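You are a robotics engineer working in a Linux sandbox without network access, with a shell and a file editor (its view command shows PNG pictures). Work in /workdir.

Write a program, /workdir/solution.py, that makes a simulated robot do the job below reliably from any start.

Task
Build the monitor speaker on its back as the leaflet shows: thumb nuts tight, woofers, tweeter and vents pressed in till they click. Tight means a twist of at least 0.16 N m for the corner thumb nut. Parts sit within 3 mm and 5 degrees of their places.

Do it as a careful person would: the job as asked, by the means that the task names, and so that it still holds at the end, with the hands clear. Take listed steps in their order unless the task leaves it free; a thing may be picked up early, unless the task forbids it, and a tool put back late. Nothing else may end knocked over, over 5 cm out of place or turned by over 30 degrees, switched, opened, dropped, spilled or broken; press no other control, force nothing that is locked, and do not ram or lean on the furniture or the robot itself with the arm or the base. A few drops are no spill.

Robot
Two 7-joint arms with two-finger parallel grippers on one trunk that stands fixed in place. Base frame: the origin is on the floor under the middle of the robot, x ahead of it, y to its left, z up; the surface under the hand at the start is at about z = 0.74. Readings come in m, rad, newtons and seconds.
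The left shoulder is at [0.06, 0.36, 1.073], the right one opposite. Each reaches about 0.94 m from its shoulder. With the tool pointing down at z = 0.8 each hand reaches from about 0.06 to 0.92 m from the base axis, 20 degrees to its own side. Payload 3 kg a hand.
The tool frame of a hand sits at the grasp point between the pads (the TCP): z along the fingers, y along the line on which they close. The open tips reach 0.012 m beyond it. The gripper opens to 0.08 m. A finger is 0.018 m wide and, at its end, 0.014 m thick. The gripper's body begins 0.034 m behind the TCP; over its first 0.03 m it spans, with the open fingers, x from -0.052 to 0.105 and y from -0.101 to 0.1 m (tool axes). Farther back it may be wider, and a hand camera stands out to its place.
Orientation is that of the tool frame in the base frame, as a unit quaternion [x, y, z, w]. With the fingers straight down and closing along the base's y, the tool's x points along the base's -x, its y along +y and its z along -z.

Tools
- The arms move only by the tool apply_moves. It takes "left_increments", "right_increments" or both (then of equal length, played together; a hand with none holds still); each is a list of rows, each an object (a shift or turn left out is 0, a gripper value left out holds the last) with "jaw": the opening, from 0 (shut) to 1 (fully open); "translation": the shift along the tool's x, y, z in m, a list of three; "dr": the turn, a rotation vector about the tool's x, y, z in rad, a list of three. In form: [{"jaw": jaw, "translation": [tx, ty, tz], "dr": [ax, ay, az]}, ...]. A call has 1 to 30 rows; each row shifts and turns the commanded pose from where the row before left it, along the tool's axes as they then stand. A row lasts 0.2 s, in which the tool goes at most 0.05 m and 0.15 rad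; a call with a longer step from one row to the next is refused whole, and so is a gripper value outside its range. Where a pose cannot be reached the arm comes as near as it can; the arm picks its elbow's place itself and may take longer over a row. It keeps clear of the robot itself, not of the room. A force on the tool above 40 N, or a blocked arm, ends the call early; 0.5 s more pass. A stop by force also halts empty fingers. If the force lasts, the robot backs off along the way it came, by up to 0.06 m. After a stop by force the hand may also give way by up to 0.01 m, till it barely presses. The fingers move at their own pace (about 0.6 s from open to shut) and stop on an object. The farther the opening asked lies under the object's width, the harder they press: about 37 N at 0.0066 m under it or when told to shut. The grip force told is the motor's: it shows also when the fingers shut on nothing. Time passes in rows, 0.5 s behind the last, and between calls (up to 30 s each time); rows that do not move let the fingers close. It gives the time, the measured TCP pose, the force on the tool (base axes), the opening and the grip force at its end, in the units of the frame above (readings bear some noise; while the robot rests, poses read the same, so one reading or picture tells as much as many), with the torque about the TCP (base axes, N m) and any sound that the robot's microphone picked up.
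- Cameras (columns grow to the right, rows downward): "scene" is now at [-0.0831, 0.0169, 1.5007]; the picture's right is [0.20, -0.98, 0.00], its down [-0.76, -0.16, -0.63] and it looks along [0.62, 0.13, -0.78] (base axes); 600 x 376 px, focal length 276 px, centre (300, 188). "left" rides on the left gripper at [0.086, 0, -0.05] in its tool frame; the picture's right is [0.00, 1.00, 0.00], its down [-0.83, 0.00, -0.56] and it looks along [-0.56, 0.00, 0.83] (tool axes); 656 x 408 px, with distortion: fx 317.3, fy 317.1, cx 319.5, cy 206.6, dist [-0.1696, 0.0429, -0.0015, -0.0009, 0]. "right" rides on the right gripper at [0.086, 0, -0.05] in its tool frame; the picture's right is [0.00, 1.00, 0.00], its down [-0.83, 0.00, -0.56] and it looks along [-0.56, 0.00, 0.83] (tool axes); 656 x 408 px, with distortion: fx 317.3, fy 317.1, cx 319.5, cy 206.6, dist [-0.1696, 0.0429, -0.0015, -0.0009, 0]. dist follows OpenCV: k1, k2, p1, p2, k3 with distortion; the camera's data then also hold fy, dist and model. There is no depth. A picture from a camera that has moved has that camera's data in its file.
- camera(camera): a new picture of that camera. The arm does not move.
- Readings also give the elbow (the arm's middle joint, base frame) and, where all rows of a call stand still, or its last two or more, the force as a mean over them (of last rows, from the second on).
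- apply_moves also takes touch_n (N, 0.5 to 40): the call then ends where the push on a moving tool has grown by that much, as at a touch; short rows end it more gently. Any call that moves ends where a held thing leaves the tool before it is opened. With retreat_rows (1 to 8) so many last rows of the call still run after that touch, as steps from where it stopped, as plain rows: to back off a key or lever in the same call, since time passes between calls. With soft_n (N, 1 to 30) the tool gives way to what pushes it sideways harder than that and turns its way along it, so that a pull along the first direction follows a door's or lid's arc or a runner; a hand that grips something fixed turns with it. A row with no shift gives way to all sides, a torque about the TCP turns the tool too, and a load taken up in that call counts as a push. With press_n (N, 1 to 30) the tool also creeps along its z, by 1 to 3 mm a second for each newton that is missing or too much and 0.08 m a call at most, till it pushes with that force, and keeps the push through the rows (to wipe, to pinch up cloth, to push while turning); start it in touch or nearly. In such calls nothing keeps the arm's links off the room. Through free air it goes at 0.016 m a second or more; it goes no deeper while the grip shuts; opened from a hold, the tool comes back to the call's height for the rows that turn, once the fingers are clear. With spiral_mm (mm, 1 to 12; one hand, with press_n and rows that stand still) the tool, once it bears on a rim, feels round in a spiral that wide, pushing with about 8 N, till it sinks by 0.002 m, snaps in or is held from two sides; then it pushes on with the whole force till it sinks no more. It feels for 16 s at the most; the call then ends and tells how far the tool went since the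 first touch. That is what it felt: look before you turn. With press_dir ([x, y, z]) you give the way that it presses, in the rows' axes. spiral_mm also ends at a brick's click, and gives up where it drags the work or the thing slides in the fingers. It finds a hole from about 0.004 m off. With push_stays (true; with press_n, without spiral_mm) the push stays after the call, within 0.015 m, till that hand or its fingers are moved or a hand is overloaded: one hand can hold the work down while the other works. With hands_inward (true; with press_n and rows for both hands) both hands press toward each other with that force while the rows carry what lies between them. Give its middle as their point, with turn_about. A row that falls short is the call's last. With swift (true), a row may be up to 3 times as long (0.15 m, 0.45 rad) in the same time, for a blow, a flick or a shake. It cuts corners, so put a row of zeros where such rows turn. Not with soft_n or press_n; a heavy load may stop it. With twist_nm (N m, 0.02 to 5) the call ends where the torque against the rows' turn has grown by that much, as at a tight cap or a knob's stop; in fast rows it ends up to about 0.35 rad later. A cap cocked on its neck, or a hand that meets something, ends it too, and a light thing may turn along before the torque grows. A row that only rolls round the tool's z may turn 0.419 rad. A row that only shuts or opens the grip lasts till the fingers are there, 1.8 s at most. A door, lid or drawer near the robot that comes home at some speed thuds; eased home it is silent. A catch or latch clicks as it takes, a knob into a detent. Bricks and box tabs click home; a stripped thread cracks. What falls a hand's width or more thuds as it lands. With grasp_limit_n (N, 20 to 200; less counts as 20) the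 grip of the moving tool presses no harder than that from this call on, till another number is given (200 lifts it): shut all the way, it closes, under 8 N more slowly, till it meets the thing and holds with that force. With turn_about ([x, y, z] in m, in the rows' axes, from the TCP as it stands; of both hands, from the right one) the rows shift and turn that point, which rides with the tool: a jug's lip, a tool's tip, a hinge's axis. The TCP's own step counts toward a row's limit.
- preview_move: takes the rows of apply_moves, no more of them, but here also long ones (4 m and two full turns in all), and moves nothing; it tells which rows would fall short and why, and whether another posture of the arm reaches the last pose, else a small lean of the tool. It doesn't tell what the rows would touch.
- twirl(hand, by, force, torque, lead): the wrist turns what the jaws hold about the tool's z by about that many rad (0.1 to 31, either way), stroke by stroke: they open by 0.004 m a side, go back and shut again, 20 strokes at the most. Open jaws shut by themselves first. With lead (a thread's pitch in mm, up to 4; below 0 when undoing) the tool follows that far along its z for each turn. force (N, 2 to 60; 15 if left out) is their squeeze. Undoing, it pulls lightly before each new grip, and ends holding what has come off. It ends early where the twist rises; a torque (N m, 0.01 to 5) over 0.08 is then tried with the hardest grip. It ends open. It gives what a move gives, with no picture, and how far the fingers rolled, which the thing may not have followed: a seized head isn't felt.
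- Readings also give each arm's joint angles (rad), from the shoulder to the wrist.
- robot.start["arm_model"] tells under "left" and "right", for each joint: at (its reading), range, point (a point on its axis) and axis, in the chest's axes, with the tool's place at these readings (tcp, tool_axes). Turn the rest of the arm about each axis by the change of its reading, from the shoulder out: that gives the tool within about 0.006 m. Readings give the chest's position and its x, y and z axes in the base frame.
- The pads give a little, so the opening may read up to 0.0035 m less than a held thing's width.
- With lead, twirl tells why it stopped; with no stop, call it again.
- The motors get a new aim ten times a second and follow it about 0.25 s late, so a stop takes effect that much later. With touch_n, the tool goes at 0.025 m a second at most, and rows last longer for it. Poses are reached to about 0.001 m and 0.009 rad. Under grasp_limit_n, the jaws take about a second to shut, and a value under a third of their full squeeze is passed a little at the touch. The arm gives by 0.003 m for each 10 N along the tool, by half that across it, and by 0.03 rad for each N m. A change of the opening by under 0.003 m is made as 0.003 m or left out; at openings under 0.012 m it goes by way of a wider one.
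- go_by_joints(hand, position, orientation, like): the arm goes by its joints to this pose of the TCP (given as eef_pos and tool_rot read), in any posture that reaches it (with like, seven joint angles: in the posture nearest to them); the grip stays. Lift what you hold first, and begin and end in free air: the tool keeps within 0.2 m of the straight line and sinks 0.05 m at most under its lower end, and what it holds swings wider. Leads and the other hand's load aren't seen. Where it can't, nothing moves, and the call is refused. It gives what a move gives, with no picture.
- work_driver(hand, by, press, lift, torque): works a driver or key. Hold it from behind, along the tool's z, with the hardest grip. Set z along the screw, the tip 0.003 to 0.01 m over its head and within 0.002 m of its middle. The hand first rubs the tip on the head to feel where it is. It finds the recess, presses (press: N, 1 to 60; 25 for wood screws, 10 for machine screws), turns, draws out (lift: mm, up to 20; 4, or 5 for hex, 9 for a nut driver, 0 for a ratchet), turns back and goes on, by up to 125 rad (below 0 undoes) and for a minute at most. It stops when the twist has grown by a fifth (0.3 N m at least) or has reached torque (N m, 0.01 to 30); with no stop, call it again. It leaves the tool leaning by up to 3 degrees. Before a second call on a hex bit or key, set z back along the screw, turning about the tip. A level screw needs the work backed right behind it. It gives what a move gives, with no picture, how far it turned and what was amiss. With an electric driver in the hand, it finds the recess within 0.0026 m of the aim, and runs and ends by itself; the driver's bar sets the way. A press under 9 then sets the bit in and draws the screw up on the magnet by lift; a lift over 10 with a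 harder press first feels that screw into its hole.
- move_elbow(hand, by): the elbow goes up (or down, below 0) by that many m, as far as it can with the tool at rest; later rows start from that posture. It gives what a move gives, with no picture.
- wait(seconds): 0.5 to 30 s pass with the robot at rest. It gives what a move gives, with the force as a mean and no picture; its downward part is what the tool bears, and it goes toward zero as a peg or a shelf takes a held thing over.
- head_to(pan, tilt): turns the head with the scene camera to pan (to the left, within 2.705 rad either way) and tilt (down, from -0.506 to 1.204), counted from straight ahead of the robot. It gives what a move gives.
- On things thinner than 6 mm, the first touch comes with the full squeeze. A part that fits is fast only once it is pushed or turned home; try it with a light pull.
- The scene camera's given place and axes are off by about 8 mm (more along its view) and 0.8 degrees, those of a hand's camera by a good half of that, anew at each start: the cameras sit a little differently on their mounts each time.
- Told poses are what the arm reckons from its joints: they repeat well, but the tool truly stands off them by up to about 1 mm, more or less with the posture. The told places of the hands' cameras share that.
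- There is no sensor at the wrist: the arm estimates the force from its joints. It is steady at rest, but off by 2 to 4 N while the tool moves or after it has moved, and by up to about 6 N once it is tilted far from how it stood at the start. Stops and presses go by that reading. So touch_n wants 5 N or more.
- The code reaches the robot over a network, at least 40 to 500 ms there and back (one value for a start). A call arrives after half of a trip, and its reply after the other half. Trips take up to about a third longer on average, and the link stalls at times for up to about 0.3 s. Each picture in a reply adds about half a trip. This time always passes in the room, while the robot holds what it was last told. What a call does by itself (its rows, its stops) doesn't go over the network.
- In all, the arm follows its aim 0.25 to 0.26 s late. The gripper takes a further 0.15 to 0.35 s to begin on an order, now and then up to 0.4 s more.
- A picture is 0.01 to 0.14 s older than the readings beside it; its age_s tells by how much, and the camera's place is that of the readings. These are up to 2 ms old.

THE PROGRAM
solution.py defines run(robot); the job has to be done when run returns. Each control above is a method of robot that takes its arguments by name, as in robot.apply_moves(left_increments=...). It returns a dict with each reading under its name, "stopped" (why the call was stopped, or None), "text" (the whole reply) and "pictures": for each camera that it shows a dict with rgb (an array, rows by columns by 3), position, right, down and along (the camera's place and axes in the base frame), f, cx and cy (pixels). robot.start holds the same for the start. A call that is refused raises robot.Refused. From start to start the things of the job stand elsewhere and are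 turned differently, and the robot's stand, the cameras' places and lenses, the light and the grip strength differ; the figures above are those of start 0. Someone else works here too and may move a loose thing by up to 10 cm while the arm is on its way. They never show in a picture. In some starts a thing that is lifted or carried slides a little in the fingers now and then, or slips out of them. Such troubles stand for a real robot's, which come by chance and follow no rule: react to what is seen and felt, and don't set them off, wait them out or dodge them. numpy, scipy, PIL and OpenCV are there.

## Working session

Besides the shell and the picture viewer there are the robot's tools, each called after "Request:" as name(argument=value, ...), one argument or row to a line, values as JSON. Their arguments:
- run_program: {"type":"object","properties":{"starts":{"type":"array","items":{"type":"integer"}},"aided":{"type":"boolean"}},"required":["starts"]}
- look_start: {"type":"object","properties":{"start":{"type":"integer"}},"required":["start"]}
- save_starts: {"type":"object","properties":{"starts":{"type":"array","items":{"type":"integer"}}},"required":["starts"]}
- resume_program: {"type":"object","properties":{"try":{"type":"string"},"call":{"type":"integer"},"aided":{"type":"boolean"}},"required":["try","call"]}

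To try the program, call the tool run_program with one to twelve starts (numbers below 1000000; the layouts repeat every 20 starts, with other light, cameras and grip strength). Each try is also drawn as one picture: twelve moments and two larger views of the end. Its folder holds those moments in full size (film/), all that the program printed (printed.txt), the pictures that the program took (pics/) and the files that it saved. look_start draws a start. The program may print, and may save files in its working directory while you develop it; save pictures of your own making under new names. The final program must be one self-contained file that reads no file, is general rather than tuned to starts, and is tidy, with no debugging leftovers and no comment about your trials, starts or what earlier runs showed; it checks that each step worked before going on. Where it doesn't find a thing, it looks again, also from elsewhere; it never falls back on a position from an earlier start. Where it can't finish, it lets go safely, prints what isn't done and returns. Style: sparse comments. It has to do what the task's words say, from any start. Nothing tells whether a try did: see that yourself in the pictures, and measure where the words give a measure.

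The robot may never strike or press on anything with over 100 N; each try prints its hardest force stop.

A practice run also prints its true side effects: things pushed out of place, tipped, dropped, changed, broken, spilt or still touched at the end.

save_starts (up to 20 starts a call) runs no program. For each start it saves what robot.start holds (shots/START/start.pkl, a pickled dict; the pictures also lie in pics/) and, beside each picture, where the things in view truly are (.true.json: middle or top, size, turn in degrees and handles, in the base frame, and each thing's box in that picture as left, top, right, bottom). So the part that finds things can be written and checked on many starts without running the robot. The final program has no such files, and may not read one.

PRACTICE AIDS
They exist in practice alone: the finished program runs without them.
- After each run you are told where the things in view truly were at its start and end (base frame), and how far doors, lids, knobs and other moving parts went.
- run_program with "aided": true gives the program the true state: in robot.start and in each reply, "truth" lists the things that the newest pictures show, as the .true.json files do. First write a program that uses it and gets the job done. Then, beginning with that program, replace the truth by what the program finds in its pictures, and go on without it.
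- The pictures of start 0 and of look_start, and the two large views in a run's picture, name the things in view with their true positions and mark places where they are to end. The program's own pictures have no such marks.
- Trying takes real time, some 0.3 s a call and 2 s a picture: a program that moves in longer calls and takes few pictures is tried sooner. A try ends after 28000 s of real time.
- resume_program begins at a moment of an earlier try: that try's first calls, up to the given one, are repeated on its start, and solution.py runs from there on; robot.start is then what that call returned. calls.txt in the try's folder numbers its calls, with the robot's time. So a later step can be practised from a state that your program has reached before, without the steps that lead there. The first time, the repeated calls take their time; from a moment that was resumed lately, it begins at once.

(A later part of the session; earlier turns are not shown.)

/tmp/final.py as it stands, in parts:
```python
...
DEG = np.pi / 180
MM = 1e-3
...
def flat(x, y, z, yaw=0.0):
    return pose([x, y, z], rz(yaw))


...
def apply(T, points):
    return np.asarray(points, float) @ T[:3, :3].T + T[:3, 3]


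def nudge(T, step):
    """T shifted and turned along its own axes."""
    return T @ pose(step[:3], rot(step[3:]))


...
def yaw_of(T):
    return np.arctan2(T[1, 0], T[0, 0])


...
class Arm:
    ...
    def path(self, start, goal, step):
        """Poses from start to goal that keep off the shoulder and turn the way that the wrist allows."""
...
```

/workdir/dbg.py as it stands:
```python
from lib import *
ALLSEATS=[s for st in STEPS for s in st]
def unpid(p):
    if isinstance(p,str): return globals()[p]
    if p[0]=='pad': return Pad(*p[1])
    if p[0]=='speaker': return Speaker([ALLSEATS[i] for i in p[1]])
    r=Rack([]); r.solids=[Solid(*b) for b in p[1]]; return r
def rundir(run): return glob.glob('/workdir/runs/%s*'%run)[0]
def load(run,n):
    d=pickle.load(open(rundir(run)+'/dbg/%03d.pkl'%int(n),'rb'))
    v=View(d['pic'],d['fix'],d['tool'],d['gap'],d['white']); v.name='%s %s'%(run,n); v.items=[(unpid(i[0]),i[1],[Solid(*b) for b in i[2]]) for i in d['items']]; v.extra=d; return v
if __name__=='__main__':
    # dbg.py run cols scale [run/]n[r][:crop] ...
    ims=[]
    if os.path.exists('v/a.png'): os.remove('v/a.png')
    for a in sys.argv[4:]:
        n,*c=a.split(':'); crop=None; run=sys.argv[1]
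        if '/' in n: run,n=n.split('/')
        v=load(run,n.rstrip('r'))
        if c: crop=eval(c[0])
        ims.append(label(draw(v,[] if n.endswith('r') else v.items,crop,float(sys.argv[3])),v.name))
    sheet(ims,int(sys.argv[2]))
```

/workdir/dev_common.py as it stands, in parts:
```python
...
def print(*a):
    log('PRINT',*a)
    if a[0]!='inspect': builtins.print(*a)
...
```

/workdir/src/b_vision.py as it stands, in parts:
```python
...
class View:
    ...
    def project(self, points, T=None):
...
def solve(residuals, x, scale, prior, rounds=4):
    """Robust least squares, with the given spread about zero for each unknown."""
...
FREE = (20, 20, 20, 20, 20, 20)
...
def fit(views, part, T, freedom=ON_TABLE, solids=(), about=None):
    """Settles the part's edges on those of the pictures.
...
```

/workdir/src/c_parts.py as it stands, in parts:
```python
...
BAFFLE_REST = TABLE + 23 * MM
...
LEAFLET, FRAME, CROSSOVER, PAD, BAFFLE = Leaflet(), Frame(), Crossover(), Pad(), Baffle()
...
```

Request:
run_program(
  starts=[202,203,204,205,206,207,208,209,210,211,212,213],
)

```text
start 202: the program ran to its end; ended at 1645 s after 741 calls; force stops 0; side effects: none; picture: runs/051_start202/film.png
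truly, at the start (base frame, m): speaker frame middle [0.499, 0.034, 0.792], turned -87.0 degrees; crossover board middle [0.315, -0.159, 0.75], turned -129.0 degrees; damping pad middle [0.599, 0.217, 0.755], turned -27.0 degrees; damping pad middle [0.342, 0.288, 0.755], turned 168.0 degrees; long side board middle [0.466, 0.303, 0.783], turned -88.0 degrees; long side board middle [0.511, 0.304, 0.783], turned -88.0 degrees; short side board middle [0.42, 0.36, 0.783], turned -88.0 degrees; short side board middle [0.423, 0.244, 0.783], turned -88.0 degrees; front baffle middle [0.344, 0.029, 0.758], turned -94.0 degrees; corner thumb nut middle [0.631, -0.189, 0.747], turned -1.0 degrees; corner thumb nut middle [0.358, -0.286, 0.747], turned -24.0 degrees; corner thumb nut middle [0.659, -0.239, 0.747], turned 93.0 degrees; corner thumb nut middle [0.54, -0.383, 0.747], turned -94.0 degrees; tweeter middle [0.482, -0.166, 0.752], turned -150.0 degrees; bass vent middle [0.412, -0.149, 0.751], turned 145.0 degrees; bass vent middle [0.481, -0.367, 0.751], turned -114.0 degrees
truly, at the end (base frame, m): speaker frame middle [0.508, 0.037, 0.792], turned -87.0 degrees; long side board middle [0.459, 0.034, 0.789], turned -87.0 degrees; short side board middle [0.513, -0.066, 0.789], turned -177.0 degrees; front baffle middle [0.508, 0.037, 0.828], turned -87.0 degrees; corner thumb nut middle [0.464, -0.069, 0.84], turned 0.0 degrees; corner thumb nut middle [0.551, 0.144, 0.84], turned -36.0 degrees; corner thumb nut middle [0.562, -0.064, 0.84], turned 68.0 degrees; corner thumb nut middle [0.453, 0.139, 0.84], turned -32.0 degrees; tweeter middle [0.508, 0.037, 0.829], turned -165.0 degrees; bass vent middle [0.472, 0.035, 0.822], turned -9.0 degrees; bass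 vent middle [0.544, 0.039, 0.822], turned 169.0 degrees; woofer middle [0.505, 0.099, 0.822], turned 163.0 degrees; woofer middle [0.511, -0.025, 0.822], turned 54.0 degrees; white piano key middle [0.373, -0.615, 0.752], turned -88.0 degrees; black piano key middle [0.393, -0.563, 0.752], turned -90.0 degrees; black piano key middle [0.393, -0.511, 0.752], turned -91.0 degrees
bass vent: its seat is out of reach
the speaker is built

start 203: the program ran to its end; ended at 1837 s after 862 calls; force stops 1, the hardest at 40 N; side effects: none; picture: runs/051_start203/film.png
truly, at the start (base frame, m): speaker frame middle [0.634, 0.0, 0.792], turned -4.0 degrees; crossover board middle [0.412, -0.199, 0.75], turned 103.0 degrees; damping pad middle [0.454, 0.18, 0.755], turned -23.0 degrees; damping pad middle [0.62, 0.136, 0.755], turned 25.0 degrees; long side board middle [0.638, 0.301, 0.783], turned -83.0 degrees; long side board middle [0.683, 0.306, 0.783], turned -83.0 degrees; short side board middle [0.586, 0.352, 0.783], turned -83.0 degrees; short side board middle [0.601, 0.237, 0.783], turned -83.0 degrees; front baffle middle [0.434, -0.014, 0.758], turned -89.0 degrees; corner thumb nut middle [0.431, -0.29, 0.747], turned 92.0 degrees; corner thumb nut middle [0.333, -0.009, 0.747], turned -166.0 degrees; corner thumb nut middle [0.65, -0.342, 0.747], turned -86.0 degrees; corner thumb nut middle [0.333, -0.22, 0.747], turned -8.0 degrees; tweeter middle [0.348, -0.296, 0.752], turned -135.0 degrees; bass vent middle [0.322, -0.113, 0.751], turned 168.0 degrees; bass vent middle [0.707, -0.165, 0.751], turned 179.0 degrees
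truly, at the end (base frame, m): speaker frame middle [0.636, -0.001, 0.792], turned -5.0 degrees; long side board middle [0.632, -0.049, 0.789], turned -5.0 degrees; long side board middle [0.641, 0.048, 0.789], turned -5.0 degrees; short side board middle [0.739, -0.01, 0.789], turned -95.0 degrees; short side board middle [0.533, 0.008, 0.789], turned -95.0 degrees; front baffle middle [0.637, -0.001, 0.828], turned -5.0 degrees; corner thumb nut middle [0.528, -0.041, 0.84], turned -170.0 degrees; corner thumb nut middle [0.735, -0.059, 0.84], turned 97.0 degrees; corner thumb nut middle [0.537, 0.057, 0.84], turned -82.0 degrees; corner thumb nut middle [0.744, 0.039, 0.84], turned -23.0 degrees; tweeter middle [0.637, -0.001, 0.829], turned -89.0 degrees; bass vent middle [0.634, -0.037, 0.822], turned 10.0 degrees; bass vent middle [0.64, 0.035, 0.822], turned -89.0 degrees; woofer middle [0.699, -0.007, 0.822], turned 101.0 degrees; woofer middle [0.575, 0.004, 0.822], turned 43.0 degrees; white piano key middle [0.423, -0.615, 0.752], turned -88.0 degrees
damping pad: it does not sit right
short side board: the short side board slipped out of the fingers
bass vent: its seat is out of reach
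the speaker is built

start 204: the program ran to its end; ended at 1476 s after 675 calls; force stops 0; side effects: none; picture: runs/051_start204/film.png
truly, at the start (base frame, m): speaker frame middle [0.628, 0.034, 0.792], turned 173.0 degrees; crossover board middle [0.444, -0.211, 0.75], turned -2.0 degrees; damping pad middle [0.698, 0.254, 0.755], turned -166.0 degrees; damping pad middle [0.386, 0.202, 0.755], turned -65.0 degrees; long side board middle [0.565, 0.3, 0.783], turned -94.0 degrees; long side board middle [0.61, 0.297, 0.783], turned -94.0 degrees; short side board middle [0.523, 0.36, 0.783], turned -94.0 degrees; short side board middle [0.516, 0.245, 0.783], turned -94.0 degrees; front baffle middle [0.393, 0.009, 0.758], turned -84.0 degrees; corner thumb nut middle [0.643, -0.368, 0.747], turned 44.0 degrees; corner thumb nut middle [0.732, -0.307, 0.747], turned -84.0 degrees; corner thumb nut middle [0.352, -0.346, 0.747], turned -133.0 degrees; corner thumb nut middle [0.432, -0.353, 0.747], turned 158.0 degrees; tweeter middle [0.369, -0.274, 0.752], turned -126.0 degrees; bass vent middle [0.327, -0.192, 0.751], turned -156.0 degrees; bass vent middle [0.504, -0.089, 0.751], turned -58.0 degrees
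truly, at the end (base frame, m): speaker frame middle [0.629, 0.031, 0.792], turned 172.0 degrees; long side board middle [0.622, -0.017, 0.789], turned -8.0 degrees; long side board middle [0.636, 0.079, 0.789], turned -8.0 degrees; short side board middle [0.527, 0.044, 0.789], turned -98.0 degrees; short side board middle [0.732, 0.018, 0.789], turned -98.0 degrees; front baffle middle [0.629, 0.031, 0.828], turned -8.0 degrees; corner thumb nut middle [0.533, 0.093, 0.84], turned 52.0 degrees; corner thumb nut middle [0.52, -0.004, 0.84], turned -89.0 degrees; corner thumb nut middle [0.739, 0.066, 0.84], turned -59.0 degrees; corner thumb nut middle [0.726, -0.031, 0.84], turned 142.0 degrees; tweeter middle [0.629, 0.031, 0.829], turned -91.0 degrees; bass vent middle [0.624, -0.005, 0.822], turned 84.0 degrees; bass vent middle [0.634, 0.067, 0.822], turned -113.0 degrees; woofer middle [0.568, 0.039, 0.822], turned -21.0 degrees; woofer middle [0.691, 0.022, 0.822], turned 99.0 degrees; white piano key middle [0.423, -0.615, 0.752], turned -88.0 degrees
the speaker is built

start 205: the program ran to its end; ended at 1694 s after 730 calls; force stops 1, the hardest at 40 N; side effects: none; picture: runs/051_start205/film.png
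truly, at the start (base frame, m): speaker frame middle [0.653, 0.181, 0.792], turned -87.0 degrees; crossover board middle [0.453, 0.001, 0.75], turned 23.0 degrees; damping pad middle [0.797, 0.342, 0.755], turned -120.0 degrees; damping pad middle [0.467, 0.389, 0.755], turned -38.0 degrees; long side board middle [0.653, 0.43, 0.783], turned -81.0 degrees; long side board middle [0.697, 0.437, 0.783], turned -81.0 degrees; short side board middle [0.599, 0.48, 0.783], turned -81.0 degrees; short side board middle [0.617, 0.365, 0.783], turned -81.0 degrees; front baffle middle [0.507, 0.18, 0.758], turned -90.0 degrees; corner thumb nut middle [0.567, 0.007, 0.747], turned 179.0 degrees; corner thumb nut middle [0.769, 0.022, 0.747], turned 67.0 degrees; corner thumb nut middle [0.746, -0.049, 0.747], turned 56.0 degrees; corner thumb nut middle [0.44, -0.111, 0.747], turned 21.0 degrees; tweeter middle [0.774, 0.221, 0.752], turned 33.0 degrees; bass vent middle [0.48, -0.192, 0.751], turned -84.0 degrees; bass vent middle [0.546, -0.105, 0.751], turned 116.0 degrees
truly, at the end (base frame, m): speaker frame middle [0.653, 0.181, 0.792], turned -88.0 degrees; long side board middle [0.604, 0.179, 0.789], turned -88.0 degrees; short side board middle [0.649, 0.284, 0.789], turned 2.0 degrees; short side board middle [0.658, 0.077, 0.789], turned 2.0 degrees; front baffle middle [0.654, 0.18, 0.828], turned -88.0 degrees; corner thumb nut middle [0.697, 0.287, 0.84], turned 43.0 degrees; corner thumb nut middle [0.599, 0.283, 0.84], turned -25.0 degrees; corner thumb nut middle [0.608, 0.075, 0.84], turned 3.0 degrees; corner thumb nut middle [0.706, 0.079, 0.84], turned 31.0 degrees; tweeter middle [0.654, 0.18, 0.829], turned 149.0 degrees; bass vent middle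 [0.69, 0.182, 0.822], turned 7.0 degrees; bass vent middle [0.618, 0.179, 0.822], turned 5.0 degrees; woofer middle [0.656, 0.118, 0.822], turned -1.0 degrees; woofer middle [0.651, 0.242, 0.822], turned -13.0 degrees; top panel middle [0.47, -0.64, 0.758], turned -90.0 degrees; panel rest middle [0.47, -0.64, 0.747], turned -90.0 degrees
the speaker is built

start 206: the program ran to its end; ended at 1805 s after 875 calls; force stops 0; side effects: none; picture: runs/051_start206/film.png
truly, at the start (base frame, m): speaker frame middle [0.556, 0.059, 0.792], turned -90.0 degrees; crossover board middle [0.358, -0.164, 0.75], turned 95.0 degrees; damping pad middle [0.461, 0.377, 0.755], turned -57.0 degrees; damping pad middle [0.473, 0.27, 0.755], turned -41.0 degrees; long side board middle [0.61, 0.325, 0.783], turned -80.0 degrees; long side board middle [0.655, 0.333, 0.783], turned -80.0 degrees; short side board middle [0.556, 0.373, 0.783], turned -80.0 degrees; short side board middle [0.577, 0.259, 0.783], turned -80.0 degrees; front baffle middle [0.407, 0.08, 0.758], turned -90.0 degrees; corner thumb nut middle [0.644, -0.352, 0.747], turned 28.0 degrees; corner thumb nut middle [0.505, -0.127, 0.747], turned 14.0 degrees; corner thumb nut middle [0.588, -0.164, 0.747], turned -13.0 degrees; corner thumb nut middle [0.437, -0.368, 0.747], turned -107.0 degrees; tweeter middle [0.757, -0.13, 0.752], turned -128.0 degrees; bass vent middle [0.388, -0.075, 0.751], turned -15.0 degrees; bass vent middle [0.666, -0.189, 0.751], turned 119.0 degrees
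truly, at the end (base frame, m): speaker frame middle [0.552, 0.055, 0.792], turned -91.0 degrees; long side board middle [0.504, 0.057, 0.789], turned -91.0 degrees; short side board middle [0.551, -0.049, 0.789], turned -1.0 degrees; front baffle middle [0.553, 0.055, 0.828], turned -91.0 degrees; corner thumb nut middle [0.501, -0.048, 0.84], turned 37.0 degrees; corner thumb nut middle [0.599, -0.05, 0.84], turned -25.0 degrees; tweeter middle [0.553, 0.055, 0.829], turned -114.0 degrees; bass vent middle [0.589, 0.054, 0.822], turned -106.0 degrees; bass vent middle [0.517, 0.056, 0.822], turned -175.0 degrees; woofer middle [0.554, 0.117, 0.822], turned -156.0 degrees; woofer middle [0.552, -0.007, 0.822], turned 170.0 degrees; white piano key middle [0.423, -0.565, 0.752], turned -88.0 degrees; top panel middle [0.37, -0.74, 0.758], turned -90.0 degrees; black piano key middle [0.443, -0.513, 0.752], turned -90.0 degrees; black piano key middle [0.443, -0.461, 0.752], turned -91.0 degrees; contact board middle [0.452, -0.74, 0.745], turned -90.0 degrees
long side board: the left arm did not get where it was sent
bass vent: the bass vent slipped out of the fingers
bass vent: the bass vent slipped out of the fingers
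woofer: the woofer slipped out of the fingers
the speaker is built

start 207: the program ran to its end; ended at 1519 s after 668 calls; force stops 0; side effects: none; picture: runs/051_start207/film.png
truly, at the start (base frame, m): speaker frame middle [0.677, -0.041, 0.792], turned 121.0 degrees; crossover board middle [0.459, -0.166, 0.75], turned -78.0 degrees; damping pad middle [0.384, 0.273, 0.755], turned -59.0 degrees; damping pad middle [0.522, 0.257, 0.755], turned 23.0 degrees; long side board middle [0.654, 0.221, 0.783], turned -84.0 degrees; long side board middle [0.699, 0.225, 0.783], turned -84.0 degrees; short side board middle [0.604, 0.274, 0.783], turned -84.0 degrees; short side board middle [0.615, 0.159, 0.783], turned -84.0 degrees; front baffle middle [0.462, 0.011, 0.758], turned -105.0 degrees; corner thumb nut middle [0.643, -0.224, 0.747], turned 167.0 degrees; corner thumb nut middle [0.511, -0.263, 0.747], turned 31.0 degrees; corner thumb nut middle [0.479, -0.324, 0.747], turned 6.0 degrees; corner thumb nut middle [0.685, -0.384, 0.747], turned 155.0 degrees; tweeter middle [0.585, -0.215, 0.752], turned 62.0 degrees; bass vent middle [0.516, -0.468, 0.751], turned 98.0 degrees; bass vent middle [0.392, -0.269, 0.751], turned -48.0 degrees
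truly, at the end (base frame, m): speaker frame middle [0.671, -0.046, 0.792], turned 118.0 degrees; crossover board middle [0.672, -0.046, 0.764], turned -62.0 degrees; damping pad middle [0.701, -0.099, 0.769], turned -62.0 degrees; damping pad middle [0.644, 0.008, 0.769], turned -62.0 degrees; long side board middle [0.628, -0.069, 0.789], turned -62.0 degrees; short side board middle [0.623, 0.045, 0.789], turned -152.0 degrees; short side board middle [0.72, -0.138, 0.789], turned -152.0 degrees; front baffle middle [0.672, -0.047, 0.828], turned 118.0 degrees; corner thumb nut middle [0.665, 0.068, 0.84], turned -146.0 degrees; corner thumb nut middle [0.676, -0.161, 0.84], turned 17.0 degrees; corner thumb nut middle [0.763, -0.115, 0.84], turned -43.0 degrees; corner thumb nut middle [0.579, 0.022, 0.84], turned -104.0 degrees; tweeter middle [0.672, -0.047, 0.829], turned 66.0 degrees; bass vent middle [0.704, -0.03, 0.822], turned -166.0 degrees; bass vent middle [0.64, -0.063, 0.822], turned -138.0 degrees; woofer middle [0.701, -0.102, 0.822], turned 89.0 degrees
the speaker is built

start 208: the program ran to its end; ended at 162 s after 97 calls; force stops 0; side effects: none; picture: runs/051_start208/film.png
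truly, at the start (base frame, m): speaker frame middle [0.563, 0.126, 0.792], turned -166.0 degrees; crossover board middle [0.524, -0.066, 0.75], turned -179.0 degrees; damping pad middle [0.359, 0.433, 0.755], turned 179.0 degrees; damping pad middle [0.378, 0.328, 0.755], turned 46.0 degrees; long side board middle [0.531, 0.339, 0.783], turned -88.0 degrees; long side board middle [0.576, 0.34, 0.783], turned -88.0 degrees; short side board middle [0.484, 0.395, 0.783], turned -88.0 degrees; short side board middle [0.489, 0.279, 0.783], turned -88.0 degrees; front baffle middle [0.359, 0.119, 0.758], turned -89.0 degrees; corner thumb nut middle [0.621, -0.162, 0.747], turned 175.0 degrees; corner thumb nut middle [0.366, -0.205, 0.747], turned 90.0 degrees; corner thumb nut middle [0.294, -0.239, 0.747], turned 126.0 degrees; corner thumb nut middle [0.455, -0.067, 0.747], turned -123.0 degrees; tweeter middle [0.567, -0.288, 0.752], turned 178.0 degrees; bass vent middle [0.546, -0.154, 0.751], turned -74.0 degrees; bass vent middle [0.473, -0.334, 0.751], turned 177.0 degrees
truly, at the end (base frame, m): speaker frame middle [0.563, 0.126, 0.792], turned -166.0 degrees; crossover board middle [0.524, -0.066, 0.75], turned -179.0 degrees; damping pad middle [0.359, 0.433, 0.755], turned 179.0 degrees; damping pad middle [0.378, 0.328, 0.755], turned 46.0 degrees; long side board middle [0.531, 0.339, 0.783], turned -88.0 degrees; long side board middle [0.576, 0.34, 0.783], turned -88.0 degrees; short side board middle [0.484, 0.395, 0.783], turned -88.0 degrees; short side board middle [0.489, 0.279, 0.783], turned -88.0 degrees; front baffle middle [0.359, 0.119, 0.758], turned -89.0 degrees; corner thumb nut middle [0.621, -0.162, 0.747], turned 175.0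 degrees; corner thumb nut middle [0.366, -0.205, 0.747], turned 90.0 degrees; corner thumb nut middle [0.294, -0.239, 0.747], turned 126.0 degrees; corner thumb nut middle [0.455, -0.067, 0.747], turned -123.0 degrees; tweeter middle [0.567, -0.288, 0.752], turned 178.0 degrees; bass vent middle [0.546, -0.154, 0.751], turned -74.0 degrees; bass vent middle [0.473, -0.334, 0.751], turned 177.0 degrees
stopped: the front baffle was not found
not done: a crossover board is not fitted; a damping pad is not fitted; a damping pad is not fitted; a long side board is not fitted; a long side board is not fitted; a short side board is not fitted; a short side board is not fitted; a front baffle is not fitted; a thumb nut is not fitted; a thumb nut is not fitted; a thumb nut is not fitted; a thumb nut is not fitted; a tweeter is not fitted; a bass vent is not fitted; a bass vent is not fitted; a woofer is not fitted; a woofer is not fitted

start 209: the program ran to its end; ended at 1683 s after 747 calls; force stops 0; side effects: none; picture: runs/051_start209/film.png
truly, at the start (base frame, m): speaker frame middle [0.612, 0.069, 0.792], turned -87.0 degrees; crossover board middle [0.654, -0.215, 0.75], turned 80.0 degrees; damping pad middle [0.547, 0.435, 0.755], turned -177.0 degrees; damping pad middle [0.499, 0.353, 0.755], turned 116.0 degrees; long side board middle [0.703, 0.32, 0.783], turned -105.0 degrees; long side board middle [0.747, 0.309, 0.783], turned -105.0 degrees; short side board middle [0.674, 0.388, 0.783], turned -105.0 degrees; short side board middle [0.645, 0.276, 0.783], turned -105.0 degrees; front baffle middle [0.442, 0.112, 0.758], turned -96.0 degrees; corner thumb nut middle [0.458, -0.141, 0.747], turned -96.0 degrees; corner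 thumb nut middle [0.731, -0.323, 0.747], turned 116.0 degrees; corner thumb nut middle [0.375, -0.12, 0.747], turned 51.0 degrees; corner thumb nut middle [0.671, -0.091, 0.747], turned 127.0 degrees; tweeter middle [0.736, -0.089, 0.752], turned -37.0 degrees; bass vent middle [0.398, -0.192, 0.751], turned 3.0 degrees; bass vent middle [0.656, -0.318, 0.751], turned -140.0 degrees
truly, at the end (base frame, m): speaker frame middle [0.612, 0.066, 0.792], turned -88.0 degrees; long side board middle [0.564, 0.065, 0.789], turned -89.0 degrees; short side board middle [0.61, 0.169, 0.789], turned 1.0 degrees; short side board middle [0.616, -0.038, 0.789], turned 2.0 degrees; front baffle middle [0.612, 0.065, 0.828], turned -89.0 degrees; corner thumb nut middle [0.658, 0.171, 0.84], turned -117.0 degrees; corner thumb nut middle [0.664, -0.037, 0.84], turned 177.0 degrees; corner thumb nut middle [0.56, 0.169, 0.84], turned 94.0 degrees; corner thumb nut middle [0.566, -0.039, 0.84], turned 89.0 degrees; tweeter middle [0.612, 0.065, 0.829], turned 29.0 degrees; bass vent middle [0.576, 0.065, 0.822], turned 179.0 degrees; bass vent middle [0.648, 0.066, 0.822], turned -6.0 degrees; woofer middle [0.614, 0.003, 0.822], turned -167.0 degrees; woofer middle [0.611, 0.127, 0.822], turned 95.0 degrees; top panel middle [0.42, -0.74, 0.758], turned -90.0 degrees; white piano key middle [0.473, -0.565, 0.752], turned -88.0 degrees
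damping pad: it does not sit right
damping pad: it does not sit right
thumb nut: the thumb nut slipped out of the fingers
the speaker is built

start 210: the program ran to its end; ended at 1560 s after 712 calls; force stops 0; side effects: none; picture: runs/051_start210/film.png
truly, at the start (base frame, m): speaker frame middle [0.624, 0.191, 0.792], turned -153.0 degrees; crossover board middle [0.417, -0.09, 0.75], turned 86.0 degrees; damping pad middle [0.424, 0.488, 0.755], turned 56.0 degrees; damping pad middle [0.368, 0.372, 0.755], turned -149.0 degrees; long side board middle [0.614, 0.435, 0.783], turned -79.0 degrees; long side board middle [0.659, 0.444, 0.783], turned -79.0 degrees; short side board middle [0.559, 0.483, 0.783], turned -79.0 degrees; short side board middle [0.582, 0.369, 0.783], turned -79.0 degrees; front baffle middle [0.411, 0.178, 0.758], turned -86.0 degrees; corner thumb nut middle [0.624, -0.218, 0.747], turned -47.0 degrees; corner thumb nut middle [0.333, -0.051, 0.747], turned 164.0 degrees; corner thumb nut middle [0.484, -0.235, 0.747], turned -89.0 degrees; corner thumb nut middle [0.389, -0.255, 0.747], turned 134.0 degrees; tweeter middle [0.364, 0.011, 0.752], turned -70.0 degrees; bass vent middle [0.602, -0.001, 0.751], turned -97.0 degrees; bass vent middle [0.375, -0.173, 0.751], turned 6.0 degrees
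truly, at the end (base frame, m): speaker frame middle [0.623, 0.195, 0.792], turned -150.0 degrees; long side board middle [0.599, 0.238, 0.789], turned 30.0 degrees; short side board middle [0.533, 0.143, 0.789], turned -60.0 degrees; front baffle middle [0.624, 0.195, 0.828], turned -150.0 degrees; corner thumb nut middle [0.508, 0.185, 0.84], turned -30.0 degrees; corner thumb nut middle [0.688, 0.29, 0.84], turned -134.0 degrees; corner thumb nut middle [0.558, 0.101, 0.84], turned -67.0 degrees; corner thumb nut middle [0.737, 0.205, 0.84], turned 158.0 degrees; tweeter middle [0.624, 0.195, 0.829], turned -40.0 degrees; bass vent middle [0.606, 0.226, 0.822], turned -65.0 degrees; bass vent middle [0.642, 0.163, 0.822], turned -58.0 degrees; woofer middle [0.677, 0.226, 0.822], turned 114.0 degrees; woofer middle [0.57, 0.163, 0.822], turned -65.0 degrees; top panel middle [0.37, -0.64, 0.758], turned -90.0 degrees; contact board middle [0.452, -0.64, 0.745], turned -90.0 degrees; white piano key middle [0.423, -0.465, 0.752], turned -88.0 degrees
the speaker is built

start 211: the program ran to its end; ended at 1537 s after 750 calls; force stops 1, the hardest at 40 N; side effects: none; picture: runs/051_start211/film.png
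truly, at the start (base frame, m): speaker frame middle [0.604, 0.088, 0.792], turned -7.0 degrees; crossover board middle [0.384, -0.118, 0.75], turned 150.0 degrees; damping pad middle [0.373, 0.358, 0.755], turned 56.0 degrees; damping pad middle [0.4, 0.261, 0.755], turned 34.0 degrees; long side board middle [0.576, 0.295, 0.783], turned -100.0 degrees; long side board middle [0.62, 0.287, 0.783], turned -100.0 degrees; short side board middle [0.541, 0.36, 0.783], turned -100.0 degrees; short side board middle [0.521, 0.246, 0.783], turned -100.0 degrees; front baffle middle [0.4, 0.087, 0.758], turned -90.0 degrees; corner thumb nut middle [0.42, -0.413, 0.747], turned -5.0 degrees; corner thumb nut middle [0.399, -0.195, 0.747], turned -99.0 degrees; corner thumb nut middle [0.349, -0.214, 0.747], turned 138.0 degrees; corner thumb nut middle [0.584, -0.133, 0.747], turned -96.0 degrees; tweeter middle [0.509, -0.151, 0.752], turned 101.0 degrees; bass vent middle [0.427, -0.254, 0.751], turned -129.0 degrees; bass vent middle [0.351, -0.349, 0.751], turned 66.0 degrees
truly, at the end (base frame, m): speaker frame middle [0.6, 0.088, 0.792], turned -5.0 degrees; long side board middle [0.605, 0.136, 0.789], turned -5.0 degrees; long side board middle [0.595, 0.039, 0.789], turned -5.0 degrees; short side board middle [0.497, 0.097, 0.789], turned -95.0 degrees; short side board middle [0.704, 0.079, 0.789], turned -95.0 degrees; front baffle middle [0.601, 0.087, 0.828], turned 175.0 degrees; corner thumb nut middle [0.492, 0.048, 0.84], turned 19.0 degrees; corner thumb nut middle [0.7, 0.03, 0.84], turned 153.0 degrees; corner thumb nut middle [0.708, 0.127, 0.84], turned -152.0 degrees; corner thumb nut middle [0.501, 0.146, 0.84], turned -105.0 degrees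; tweeter middle [0.601, 0.087, 0.829], turned 129.0 degrees; bass vent middle [0.604, 0.123, 0.822], turned -94.0 degrees; bass vent middle [0.597, 0.051, 0.822], turned 70.0 degrees; woofer middle [0.539, 0.092, 0.822], turned -159.0 degrees; woofer middle [0.662, 0.081, 0.822], turned -124.0 degrees; white piano key middle [0.423, -0.615, 0.752], turned -88.0 degrees
the speaker is built

start 212: the program ran to its end; ended at 1439 s after 678 calls; force stops 0; side effects: none; picture: runs/051_start212/film.png
truly, at the start (base frame, m): speaker frame middle [0.604, 0.042, 0.792], turned -84.0 degrees; crossover board middle [0.355, -0.215, 0.75], turned -57.0 degrees; damping pad middle [0.451, 0.359, 0.755], turned -15.0 degrees; damping pad middle [0.354, 0.28, 0.755], turned 158.0 degrees; long side board middle [0.588, 0.306, 0.783], turned -86.0 degrees; long side board middle [0.632, 0.309, 0.783], turned -86.0 degrees; short side board middle [0.538, 0.36, 0.783], turned -86.0 degrees; short side board middle [0.547, 0.244, 0.783], turned -86.0 degrees; front baffle middle [0.404, 0.05, 0.758], turned -69.0 degrees; corner thumb nut middle [0.386, -0.378, 0.747], turned -23.0 degrees; corner thumb nut middle [0.434, -0.324, 0.747], turned -34.0 degrees; corner thumb nut middle [0.606, -0.345, 0.747], turned 70.0 degrees; corner thumb nut middle [0.57, -0.184, 0.747], turned 85.0 degrees; tweeter middle [0.42, -0.118, 0.752], turned -177.0 degrees; bass vent middle [0.727, -0.117, 0.751], turned -88.0 degrees; bass vent middle [0.502, -0.174, 0.751], turned 135.0 degrees
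truly, at the end (base frame, m): speaker frame middle [0.605, 0.042, 0.792], turned -85.0 degrees; long side board middle [0.556, 0.038, 0.789], turned -85.0 degrees; short side board middle [0.614, -0.061, 0.789], turned 5.0 degrees; front baffle middle [0.606, 0.043, 0.828], turned -85.0 degrees; corner thumb nut middle [0.564, -0.065, 0.84], turned -24.0 degrees; corner thumb nut middle [0.662, -0.057, 0.84], turned -38.0 degrees; corner thumb nut middle [0.548, 0.142, 0.84], turned 70.0 degrees; corner thumb nut middle [0.645, 0.15, 0.84], turned 10.0 degrees; tweeter middle [0.606, 0.043, 0.829], turned -173.0 degrees; bass vent middle [0.57, 0.04, 0.822], turned 17.0 degrees; woofer middle [0.601, 0.104, 0.822], turned -143.0 degrees; woofer middle [0.611, -0.019, 0.822], turned -56.0 degrees; white piano key middle [0.423, -0.615, 0.752], turned -88.0 degrees; black piano key middle [0.443, -0.563, 0.752], turned -90.0 degrees; black piano key middle [0.443, -0.511, 0.752], turned -91.0 degrees; green knob middle [0.397, -0.455, 0.748], turned 90.0 degrees
the speaker is built

start 213: the program ran to its end; ended at 1590 s after 675 calls; force stops 0; side effects: none; picture: runs/051_start213/film.png
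truly, at the start (base frame, m): speaker frame middle [0.573, 0.096, 0.792], turned -89.0 degrees; crossover board middle [0.384, -0.067, 0.75], turned 144.0 degrees; damping pad middle [0.416, 0.363, 0.755], turned -66.0 degrees; damping pad middle [0.688, 0.252, 0.755], turned 17.0 degrees; long side board middle [0.566, 0.341, 0.783], turned -87.0 degrees; long side board middle [0.611, 0.343, 0.783], turned -87.0 degrees; short side board middle [0.518, 0.396, 0.783], turned -87.0 degrees; short side board middle [0.524, 0.28, 0.783], turned -87.0 degrees; front baffle middle [0.383, 0.12, 0.758], turned -95.0 degrees; corner thumb nut middle [0.435, -0.212, 0.747], turned -128.0 degrees; corner thumb nut middle [0.566, -0.051, 0.747], turned -159.0 degrees; corner thumb nut middle [0.365, -0.179, 0.747], turned 109.0 degrees; corner thumb nut middle [0.701, -0.209, 0.747], turned -155.0 degrees; tweeter middle [0.614, -0.136, 0.752], turned -35.0 degrees; bass vent middle [0.681, 0.052, 0.751], turned 136.0 degrees; bass vent middle [0.349, -0.289, 0.751], turned 66.0 degrees
truly, at the end (base frame, m): speaker frame middle [0.574, 0.095, 0.792], turned -91.0 degrees; long side board middle [0.525, 0.096, 0.789], turned -91.0 degrees; short side board middle [0.573, -0.009, 0.789], turned -1.0 degrees; front baffle middle [0.574, 0.095, 0.828], turned -91.0 degrees; corner thumb nut middle [0.526, 0.199, 0.84], turned -160.0 degrees; corner thumb nut middle [0.524, -0.009, 0.84], turned 140.0 degrees; corner thumb nut middle [0.624, 0.198, 0.84], turned 99.0 degrees; corner thumb nut middle [0.621, -0.01, 0.84], turned -151.0 degrees; tweeter middle [0.574, 0.095, 0.829], turned -6.0 degrees; bass vent middle [0.61, 0.094, 0.822], turned -14.0 degrees; bass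 vent middle [0.538, 0.095, 0.822], turned 170.0 degrees; woofer middle [0.575, 0.157, 0.822], turned -96.0 degrees; woofer middle [0.573, 0.033, 0.822], turned -121.0 degrees; white piano key middle [0.423, -0.565, 0.752], turned -88.0 degrees; top panel middle [0.37, -0.74, 0.758], turned -90.0 degrees; black piano key middle [0.443, -0.513, 0.752], turned -90.0 degrees
the speaker is built
```

```bash
cd /workdir && grep -v "^  #" runs/051_start208/log.txt | awk '/ loc /{c[$2]++; if($(NF-1)>b[$2]) b[$2]=$(NF-1); last=$2; next} {print} END{for(k in c) print k,c[k],b[k]}' | head -50; python dbg.py 051_start208 3 1 1r 4r 8r 9r 10r 11r 12r
```

```text
-- calibrate right front baffle
   -> False [0. 0. 0.] [0. 0. 0.]
-- calibrate right front baffle
   -> False [0. 0. 0.] [0. 0. 0.]
-- calibrate right front baffle
   -> False [0. 0. 0.] [0. 0. 0.]
PRINT stopped: the front baffle was not found
PRINT not done: a crossover board is not fitted; a damping pad is not fitted; a damping pad is not fitted; a long side board is not fitted; a long side board is not fitted; a short side board is not fitted; a short side board is not fitted; a front baffle is not fitted; a thumb nut is not fitted; a thumb nut is not fitted; a thumb nut is not fitted; a thumb nut is not fitted; a tweeter is not fitted; a bass vent is not fitted; a bass vent is not fitted; a woofer is not fitted; a woofer is not fitted
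real 167
9 2 0.92
10 4 1.00
11 2 0.92
12 5 1.00
21 2 0.92
22 4 1.00
23 2 0.92
24 9 0.99
33 2 0.92
34 2 1.00
35 2 0.93
36 6 0.99
```

View /workdir/v/a.png

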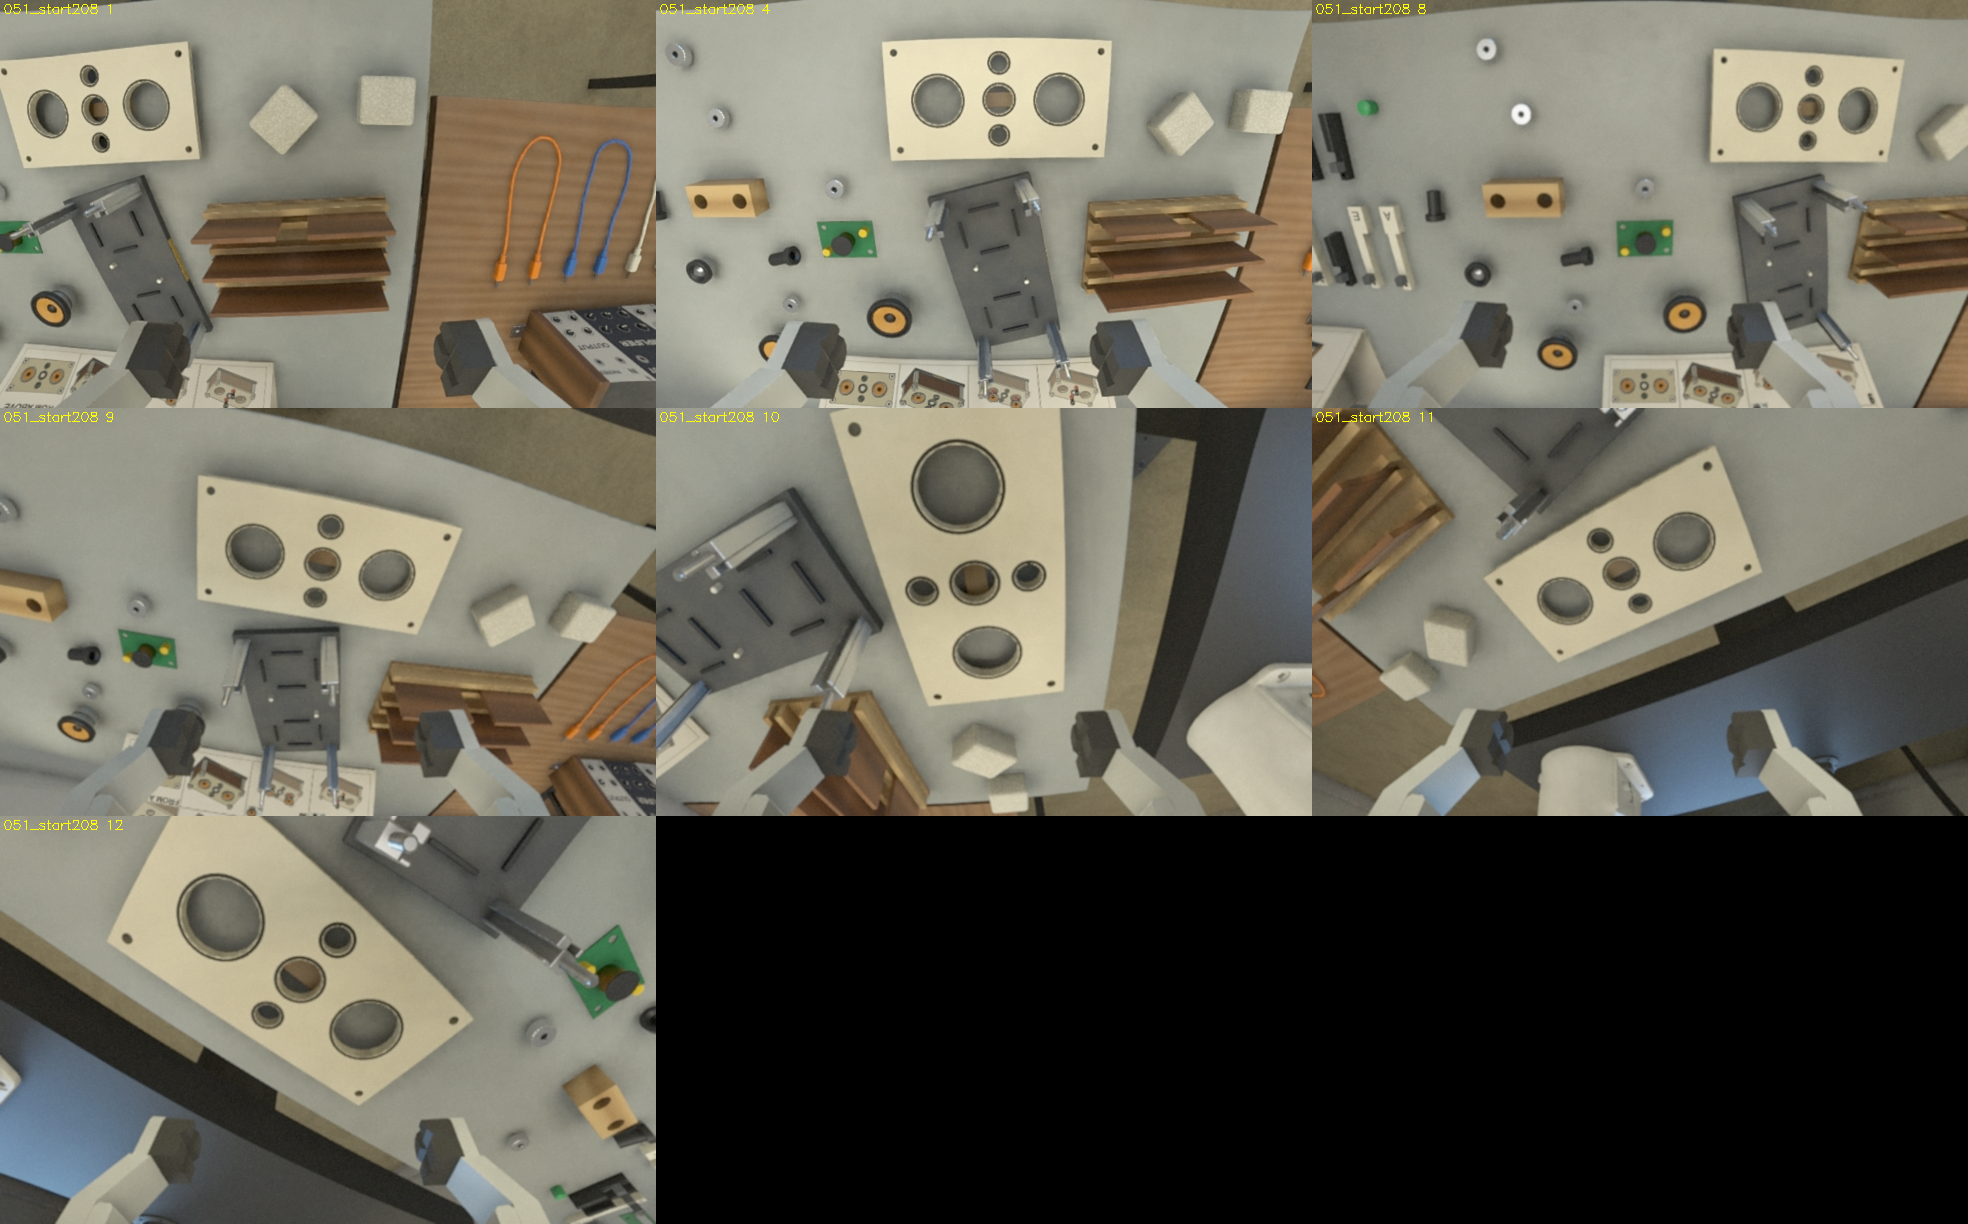

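```bash
cd /workdir && grep -n "loc\|calib" runs/051_start208/log.txt | head -16; cat > t_c5.py <<'E'
from dbg import *
def cal(fits,free=()):
    start = fits[0].T
    start = flat(*start[:2, 3], BAFFLE_REST, yaw_of(start))
    def residuals(x):
        T = nudge(start, x[6:12])
        return np.concatenate([((v.project(apply(T, p), nudge(v.told, x[:6])) - uv) * n).sum(1)
                               for v, p, uv, n in (f.marks[0] for f in fits)])
    x = np.zeros(12)
    prior = np.array([6 * MM] * 3 + [0.6 * DEG] * 3 + [0.05, 0.05, 0.05 * MM if 'z' not in free else 0.01, *[1e-6 if 't' not in free else 0.1]*2, 0.2])
    for scale in (8, 2, 1): x = solve(residuals, x, scale, prior, 5)
    errors = np.abs(residuals(x)); ends = np.cumsum([len(f.marks[0][1]) for f in fits])[:-1]
    return x/np.array([MM]*3+[DEG]*3+[MM]*3+[DEG]*3),np.array([np.median(e) for e in np.split(errors, ends)])
if __name__=='__main__':
  for ns in ((9,10,11,12),(21,22,23,24),(33,34,35,36)):
    fits=[]
    for n in ns:
        v=load('051_start208',n); f=fit([v],BAFFLE,v.items[-1][1],FREE); fits.append(f)
    for free in ('','z','t','zt'): print(free,*cal(fits,free))
E
python t_c5.py
```

```text
14:-- calibrate right front baffle
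20: loc 9 front baffle [ 8.77  4.6  -6.65] [ 0.19 -0.59  1.05] 0.92 n289
21: loc 10 front baffle [ 3.88 14.31 -6.54] [ 0.23 -0.56  0.99] 0.63 n176
22: loc 10 front baffle [-17.36  10.75  -2.55] [-0.22  1.53  2.87] 0.33 n92
23: loc 10 front baffle [-7.8  -5.74 -7.31] [ 0.31 -0.32  1.1 ] 1.00 n281
24: loc 11 front baffle [-7.24 15.42 -7.73] [ 0.12 -0.24  1.07] 0.92 n290
25: loc 12 front baffle [-11.45   8.59  -6.38] [-1.11 -1.16  1.81] 0.36 n104
26: loc 12 front baffle [ 5.23 13.23  0.02] [0.06 1.37 0.39] 0.10 n27
27: loc 12 front baffle [-18.55 -11.65  -2.87] [ 0.42  1.72 -0.66] 0.24 n70
28: loc 12 front baffle [ -0.32 -15.82  -8.71] [-0.2  -0.19  1.19] 1.00 n290
29: loc 9 front baffle [0.16 0.02 1.08] [ 0.05 -0.26 -0.08] 0.92 n290
30: loc 10 front baffle [-0.4  -0.33  0.62] [-0.05 -0.35 -0.03] 1.00 n281
31: loc 11 front baffle [ 0.58 -0.35  0.02] [ 0.03 -0.58 -0.06] 0.92 n288
32: loc 12 front baffle [-0.59  0.09 -0.63] [ 0.1  -0.42  0.05] 0.99 n290
49:-- calibrate right front baffle
55: loc 21 front baffle [ 9.09  4.68 -6.79] [ 0.18 -0.54  1.04] 0.92 n288
 [  6.3   -1.67 -11.44   0.35  -0.38   0.4   -0.01   0.16  -0.    -0.    -0.     0.1 ] [0.54 0.35 0.57 0.41]
z [ 6.24 -6.13 -4.75  0.37 -0.37  0.4  -0.01  0.14 -8.09 -0.   -0.    0.11] [0.54 0.35 0.56 0.41]
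t [  6.3   -1.81 -11.5    0.32  -0.34   0.19  -0.09   0.26  -0.    -0.49  -0.24   0.29] [0.58 0.3  0.53 0.29]
zt [ 6.24 -5.93 -5.32  0.33 -0.33  0.19 -0.08  0.25 -7.48 -0.49 -0.23  0.3 ] [0.59 0.3  0.52 0.29]
 [  6.02  -1.26 -11.61   0.42  -0.36   0.62   0.1    0.6   -0.    -0.    -0.     0.07] [0.84 0.37 0.7  0.46]
z [  6.04  -8.72  -0.57   0.42  -0.36   0.62   0.16   0.57 -13.35  -0.    -0.     0.07] [0.82 0.36 0.69 0.45]
t [  6.04  -1.46 -11.66   0.37  -0.32   0.39   0.03   0.7   -0.    -0.4   -0.23   0.27] [0.92 0.36 0.66 0.35]
zt [  6.06  -8.91  -0.62   0.38  -0.32   0.4    0.09   0.67 -13.34  -0.4   -0.23   0.27] [0.9  0.36 0.66 0.35]
 [  5.11  -1.01 -11.48   0.47  -0.07   0.07  -0.02   0.49  -0.    -0.    -0.     0.11] [0.68 0.36 0.55 0.41]
z [  5.24 -11.02   3.47   0.51  -0.1    0.14   0.     0.43 -18.07  -0.    -0.     0.04] [0.66 0.36 0.51 0.41]
t [  5.08  -1.15 -11.51   0.44  -0.02  -0.13  -0.09   0.59  -0.    -0.41  -0.2    0.29] [0.74 0.38 0.54 0.31]
zt [  5.22 -11.12   3.41   0.48  -0.07  -0.04  -0.05   0.53 -18.03  -0.43  -0.19   0.2 ] [0.71 0.37 0.5  0.31]
```

```bash
cd /workdir && cat > t_c6.py <<'E'
from t_c5 import *
out=[]
for d in sorted(glob.glob('runs/04[27]_*')+glob.glob('runs/05[01]_*')):
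    r=d.split('/')[1]; row=[]
    if not os.path.exists(d+'/dbg/016.pkl'): continue
    for ns in ((9,10,11,12),(13,14,15,16)):
        try:
            fits=[]
            for n in ns:
                v=load(r,n); it=[i for i in v.items if i[0] is BAFFLE][-1]; fits.append(fit([v],BAFFLE,it[1],FREE))
            x,e=cal(fits); row+=[x[:3].round(0),e.round(2)]
        except Exception as ex: row+=[str(ex)]
    print(r[-3:],*row)
E
python t_c6.py; grep -c "False \[0. 0. 0.\] \[0. 0. 0.\]" runs/0[345]*/log.txt | grep -v ":0"
```

```text
140 [ 4. -3.  1.] [0.11 0.15 0.15 0.15] [-2. -0. -2.] [0.1  0.16 0.1  0.19]
141 [-1.  3. -6.] [0.12 0.16 0.18 0.21] [-6. -2. -5.] [0.23 0.12 0.14 0.14]
142 [-2. -4. -2.] [0.09 0.11 0.08 0.11] [  1.   1. -17.] [0.09 0.16 0.13 0.15]
143 [-1.  0.  5.] [0.09 0.27 0.17 0.14] [-4. -2. -6.] [0.11 0.15 0.2  0.23]
144 [ 3. -2. -4.] [0.15 0.17 0.1  0.15] [ 2.  5. -4.] [0.16 0.24 0.12 0.19]
145 [2. 2. 7.] [0.4  0.38 0.27 0.22] [ 1. -3. -5.] [0.09 0.16 0.09 0.13]
146 [ 2. -0.  3.] [0.09 0.1  0.08 0.13] [  0.   2. -11.] [0.13 0.13 0.14 0.14]
147 [-1. -1. -2.] [0.14 0.13 0.13 0.21] [ 1.  2. -4.] [0.11 0.09 0.1  0.1 ]
155 [-2.  2. -2.] [0.1  0.09 0.15 0.1 ] [-4.  1.  9.] [0.1  0.11 0.11 0.11]
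156 [2. 3. 7.] [0.14 0.13 0.12 0.13] [ 1.  4. -3.] [0.12 0.13 0.1  0.17]
158 [-4. -1. -4.] [0.12 0.2  0.2  0.16] [ 5. -0.  9.] [0.14 0.13 0.11 0.16]
159 [3. 3. 6.] [0.08 0.11 0.09 0.1 ] [ 7.  4. -2.] [0.09 0.1  0.12 0.1 ]
168 [-5.  2.  3.] [0.23 0.2  0.3  0.25] [ 0.  7. -6.] [0.11 0.15 0.15 0.17]
169 [ 1. -5. 11.] [0.11 6.98 0.12 0.19] list index out of range
170 [ 2. -2. -2.] [0.13 0.14 0.21 0.2 ] [3. 3. 2.] [0.2  0.16 0.19 0.16]
171 [-4.  0.  5.] [0.09 0.11 0.1  0.13] [1. 0. 5.] [0.23 0.18 0.24 0.23]
172 [ 3. -1. -2.] [0.13 0.1  0.1  0.13] [-0. -3.  7.] [0.23 0.18 0.26 0.23]
173 [-1.  3.  5.] [0.14 0.2  0.21 0.2 ] [-1.  3. -2.] [0.18 0.18 0.15 0.19]
174 [ 2.  2. -1.] [0.12 0.12 0.1  0.13] [-0.  2.  4.] [0.16 0.13 0.11 0.16]
177 [ 2. -2.  7.] [0.14 0.14 0.13 0.14] [-1. -1. -6.] [0.15 0.16 0.12 0.14]
180 [-0. -1. 12.] [0.12 0.17 0.16 0.14] [-4.  1. -0.] [0.13 0.09 0.09 0.15]
181 [-3.  1.  3.] [0.11 0.14 0.15 0.16] [ 2. -2. -4.] [0.12 0.15 0.14 0.11]
182 [ 0.  0. -3.] [0.14 0.11 0.13 0.13] [-3. -3. -0.] [0.11 0.15 0.12 0.16]
196 [0. 2. 5.] [0.11 0.13 0.11 0.1 ] [ -0.  -6. -16.] [0.14 0.15 0.19 0.18]
200 [ 2.  2. -1.] [0.12 0.12 0.09 0.1 ] [-4.  3.  1.] [0.22 0.19 0.18 0.17]
201 [ 0. -2.  5.] [0.22 0.19 0.23 0.19] [-2.  2.  7.] [0.12 0.16 0.11 0.14]
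202 [1. 1. 2.] [0.22 0.19 0.18 0.17] [-2.  3.  5.] [0.22 0.21 0.2  0.18]
203 [ 0.  1. -6.] [0.23 0.22 0.24 0.17] [ 3. -1.  1.] [0.15 0.17 0.16 0.17]
204 [ 1. -2. -5.] [0.13 0.17 0.2  0.19] [-3. -2. -6.] [0.14 0.16 0.14 0.15]
205 [-2. -2.  6.] [0.1  0.15 0.1  0.14] [-3. -0.  1.] [0.23 0.18 0.14 0.16]
206 [2. 2. 1.] [0.14 0.19 0.1  0.12] [-3. -0. -4.] [0.25 0.25 0.21 0.23]
207 [ -8.   4. -10.] [0.22 0.15 0.24 0.13] [-2. -1.  3.] [0.15 0.21 0.18 0.15]
208 [  6.  -2. -11.] [0.54 0.35 0.57 0.41] list index out of range
209 [ 2. -0. -4.] [0.13 0.16 0.12 0.15] [ 5.  3. -9.] [0.07 0.11 0.07 0.1 ]
210 [ 1. -4. 12.] [0.16 0.21 0.22 0.19] [-1. -4. -4.] [0.11 0.14 0.09 0.13]
211 [-1.  1. -2.] [0.18 0.17 0.11 0.15] [-2.  2.  8.] [0.15 0.1  0.11 0.18]
212 [ 5. -0.  9.] [0.12 0.13 0.22 0.16] [-1.  2.  0.] [0.13 0.15 0.09 0.09]
213 [-4. -2.  4.] [0.18 0.16 0.18 0.16] [-0.  2. -6.] [0.1  0.13 0.1  0.13]
runs/031_start129/log.txt:1
runs/047_start169/log.txt:1
runs/051_start208/log.txt:3
```

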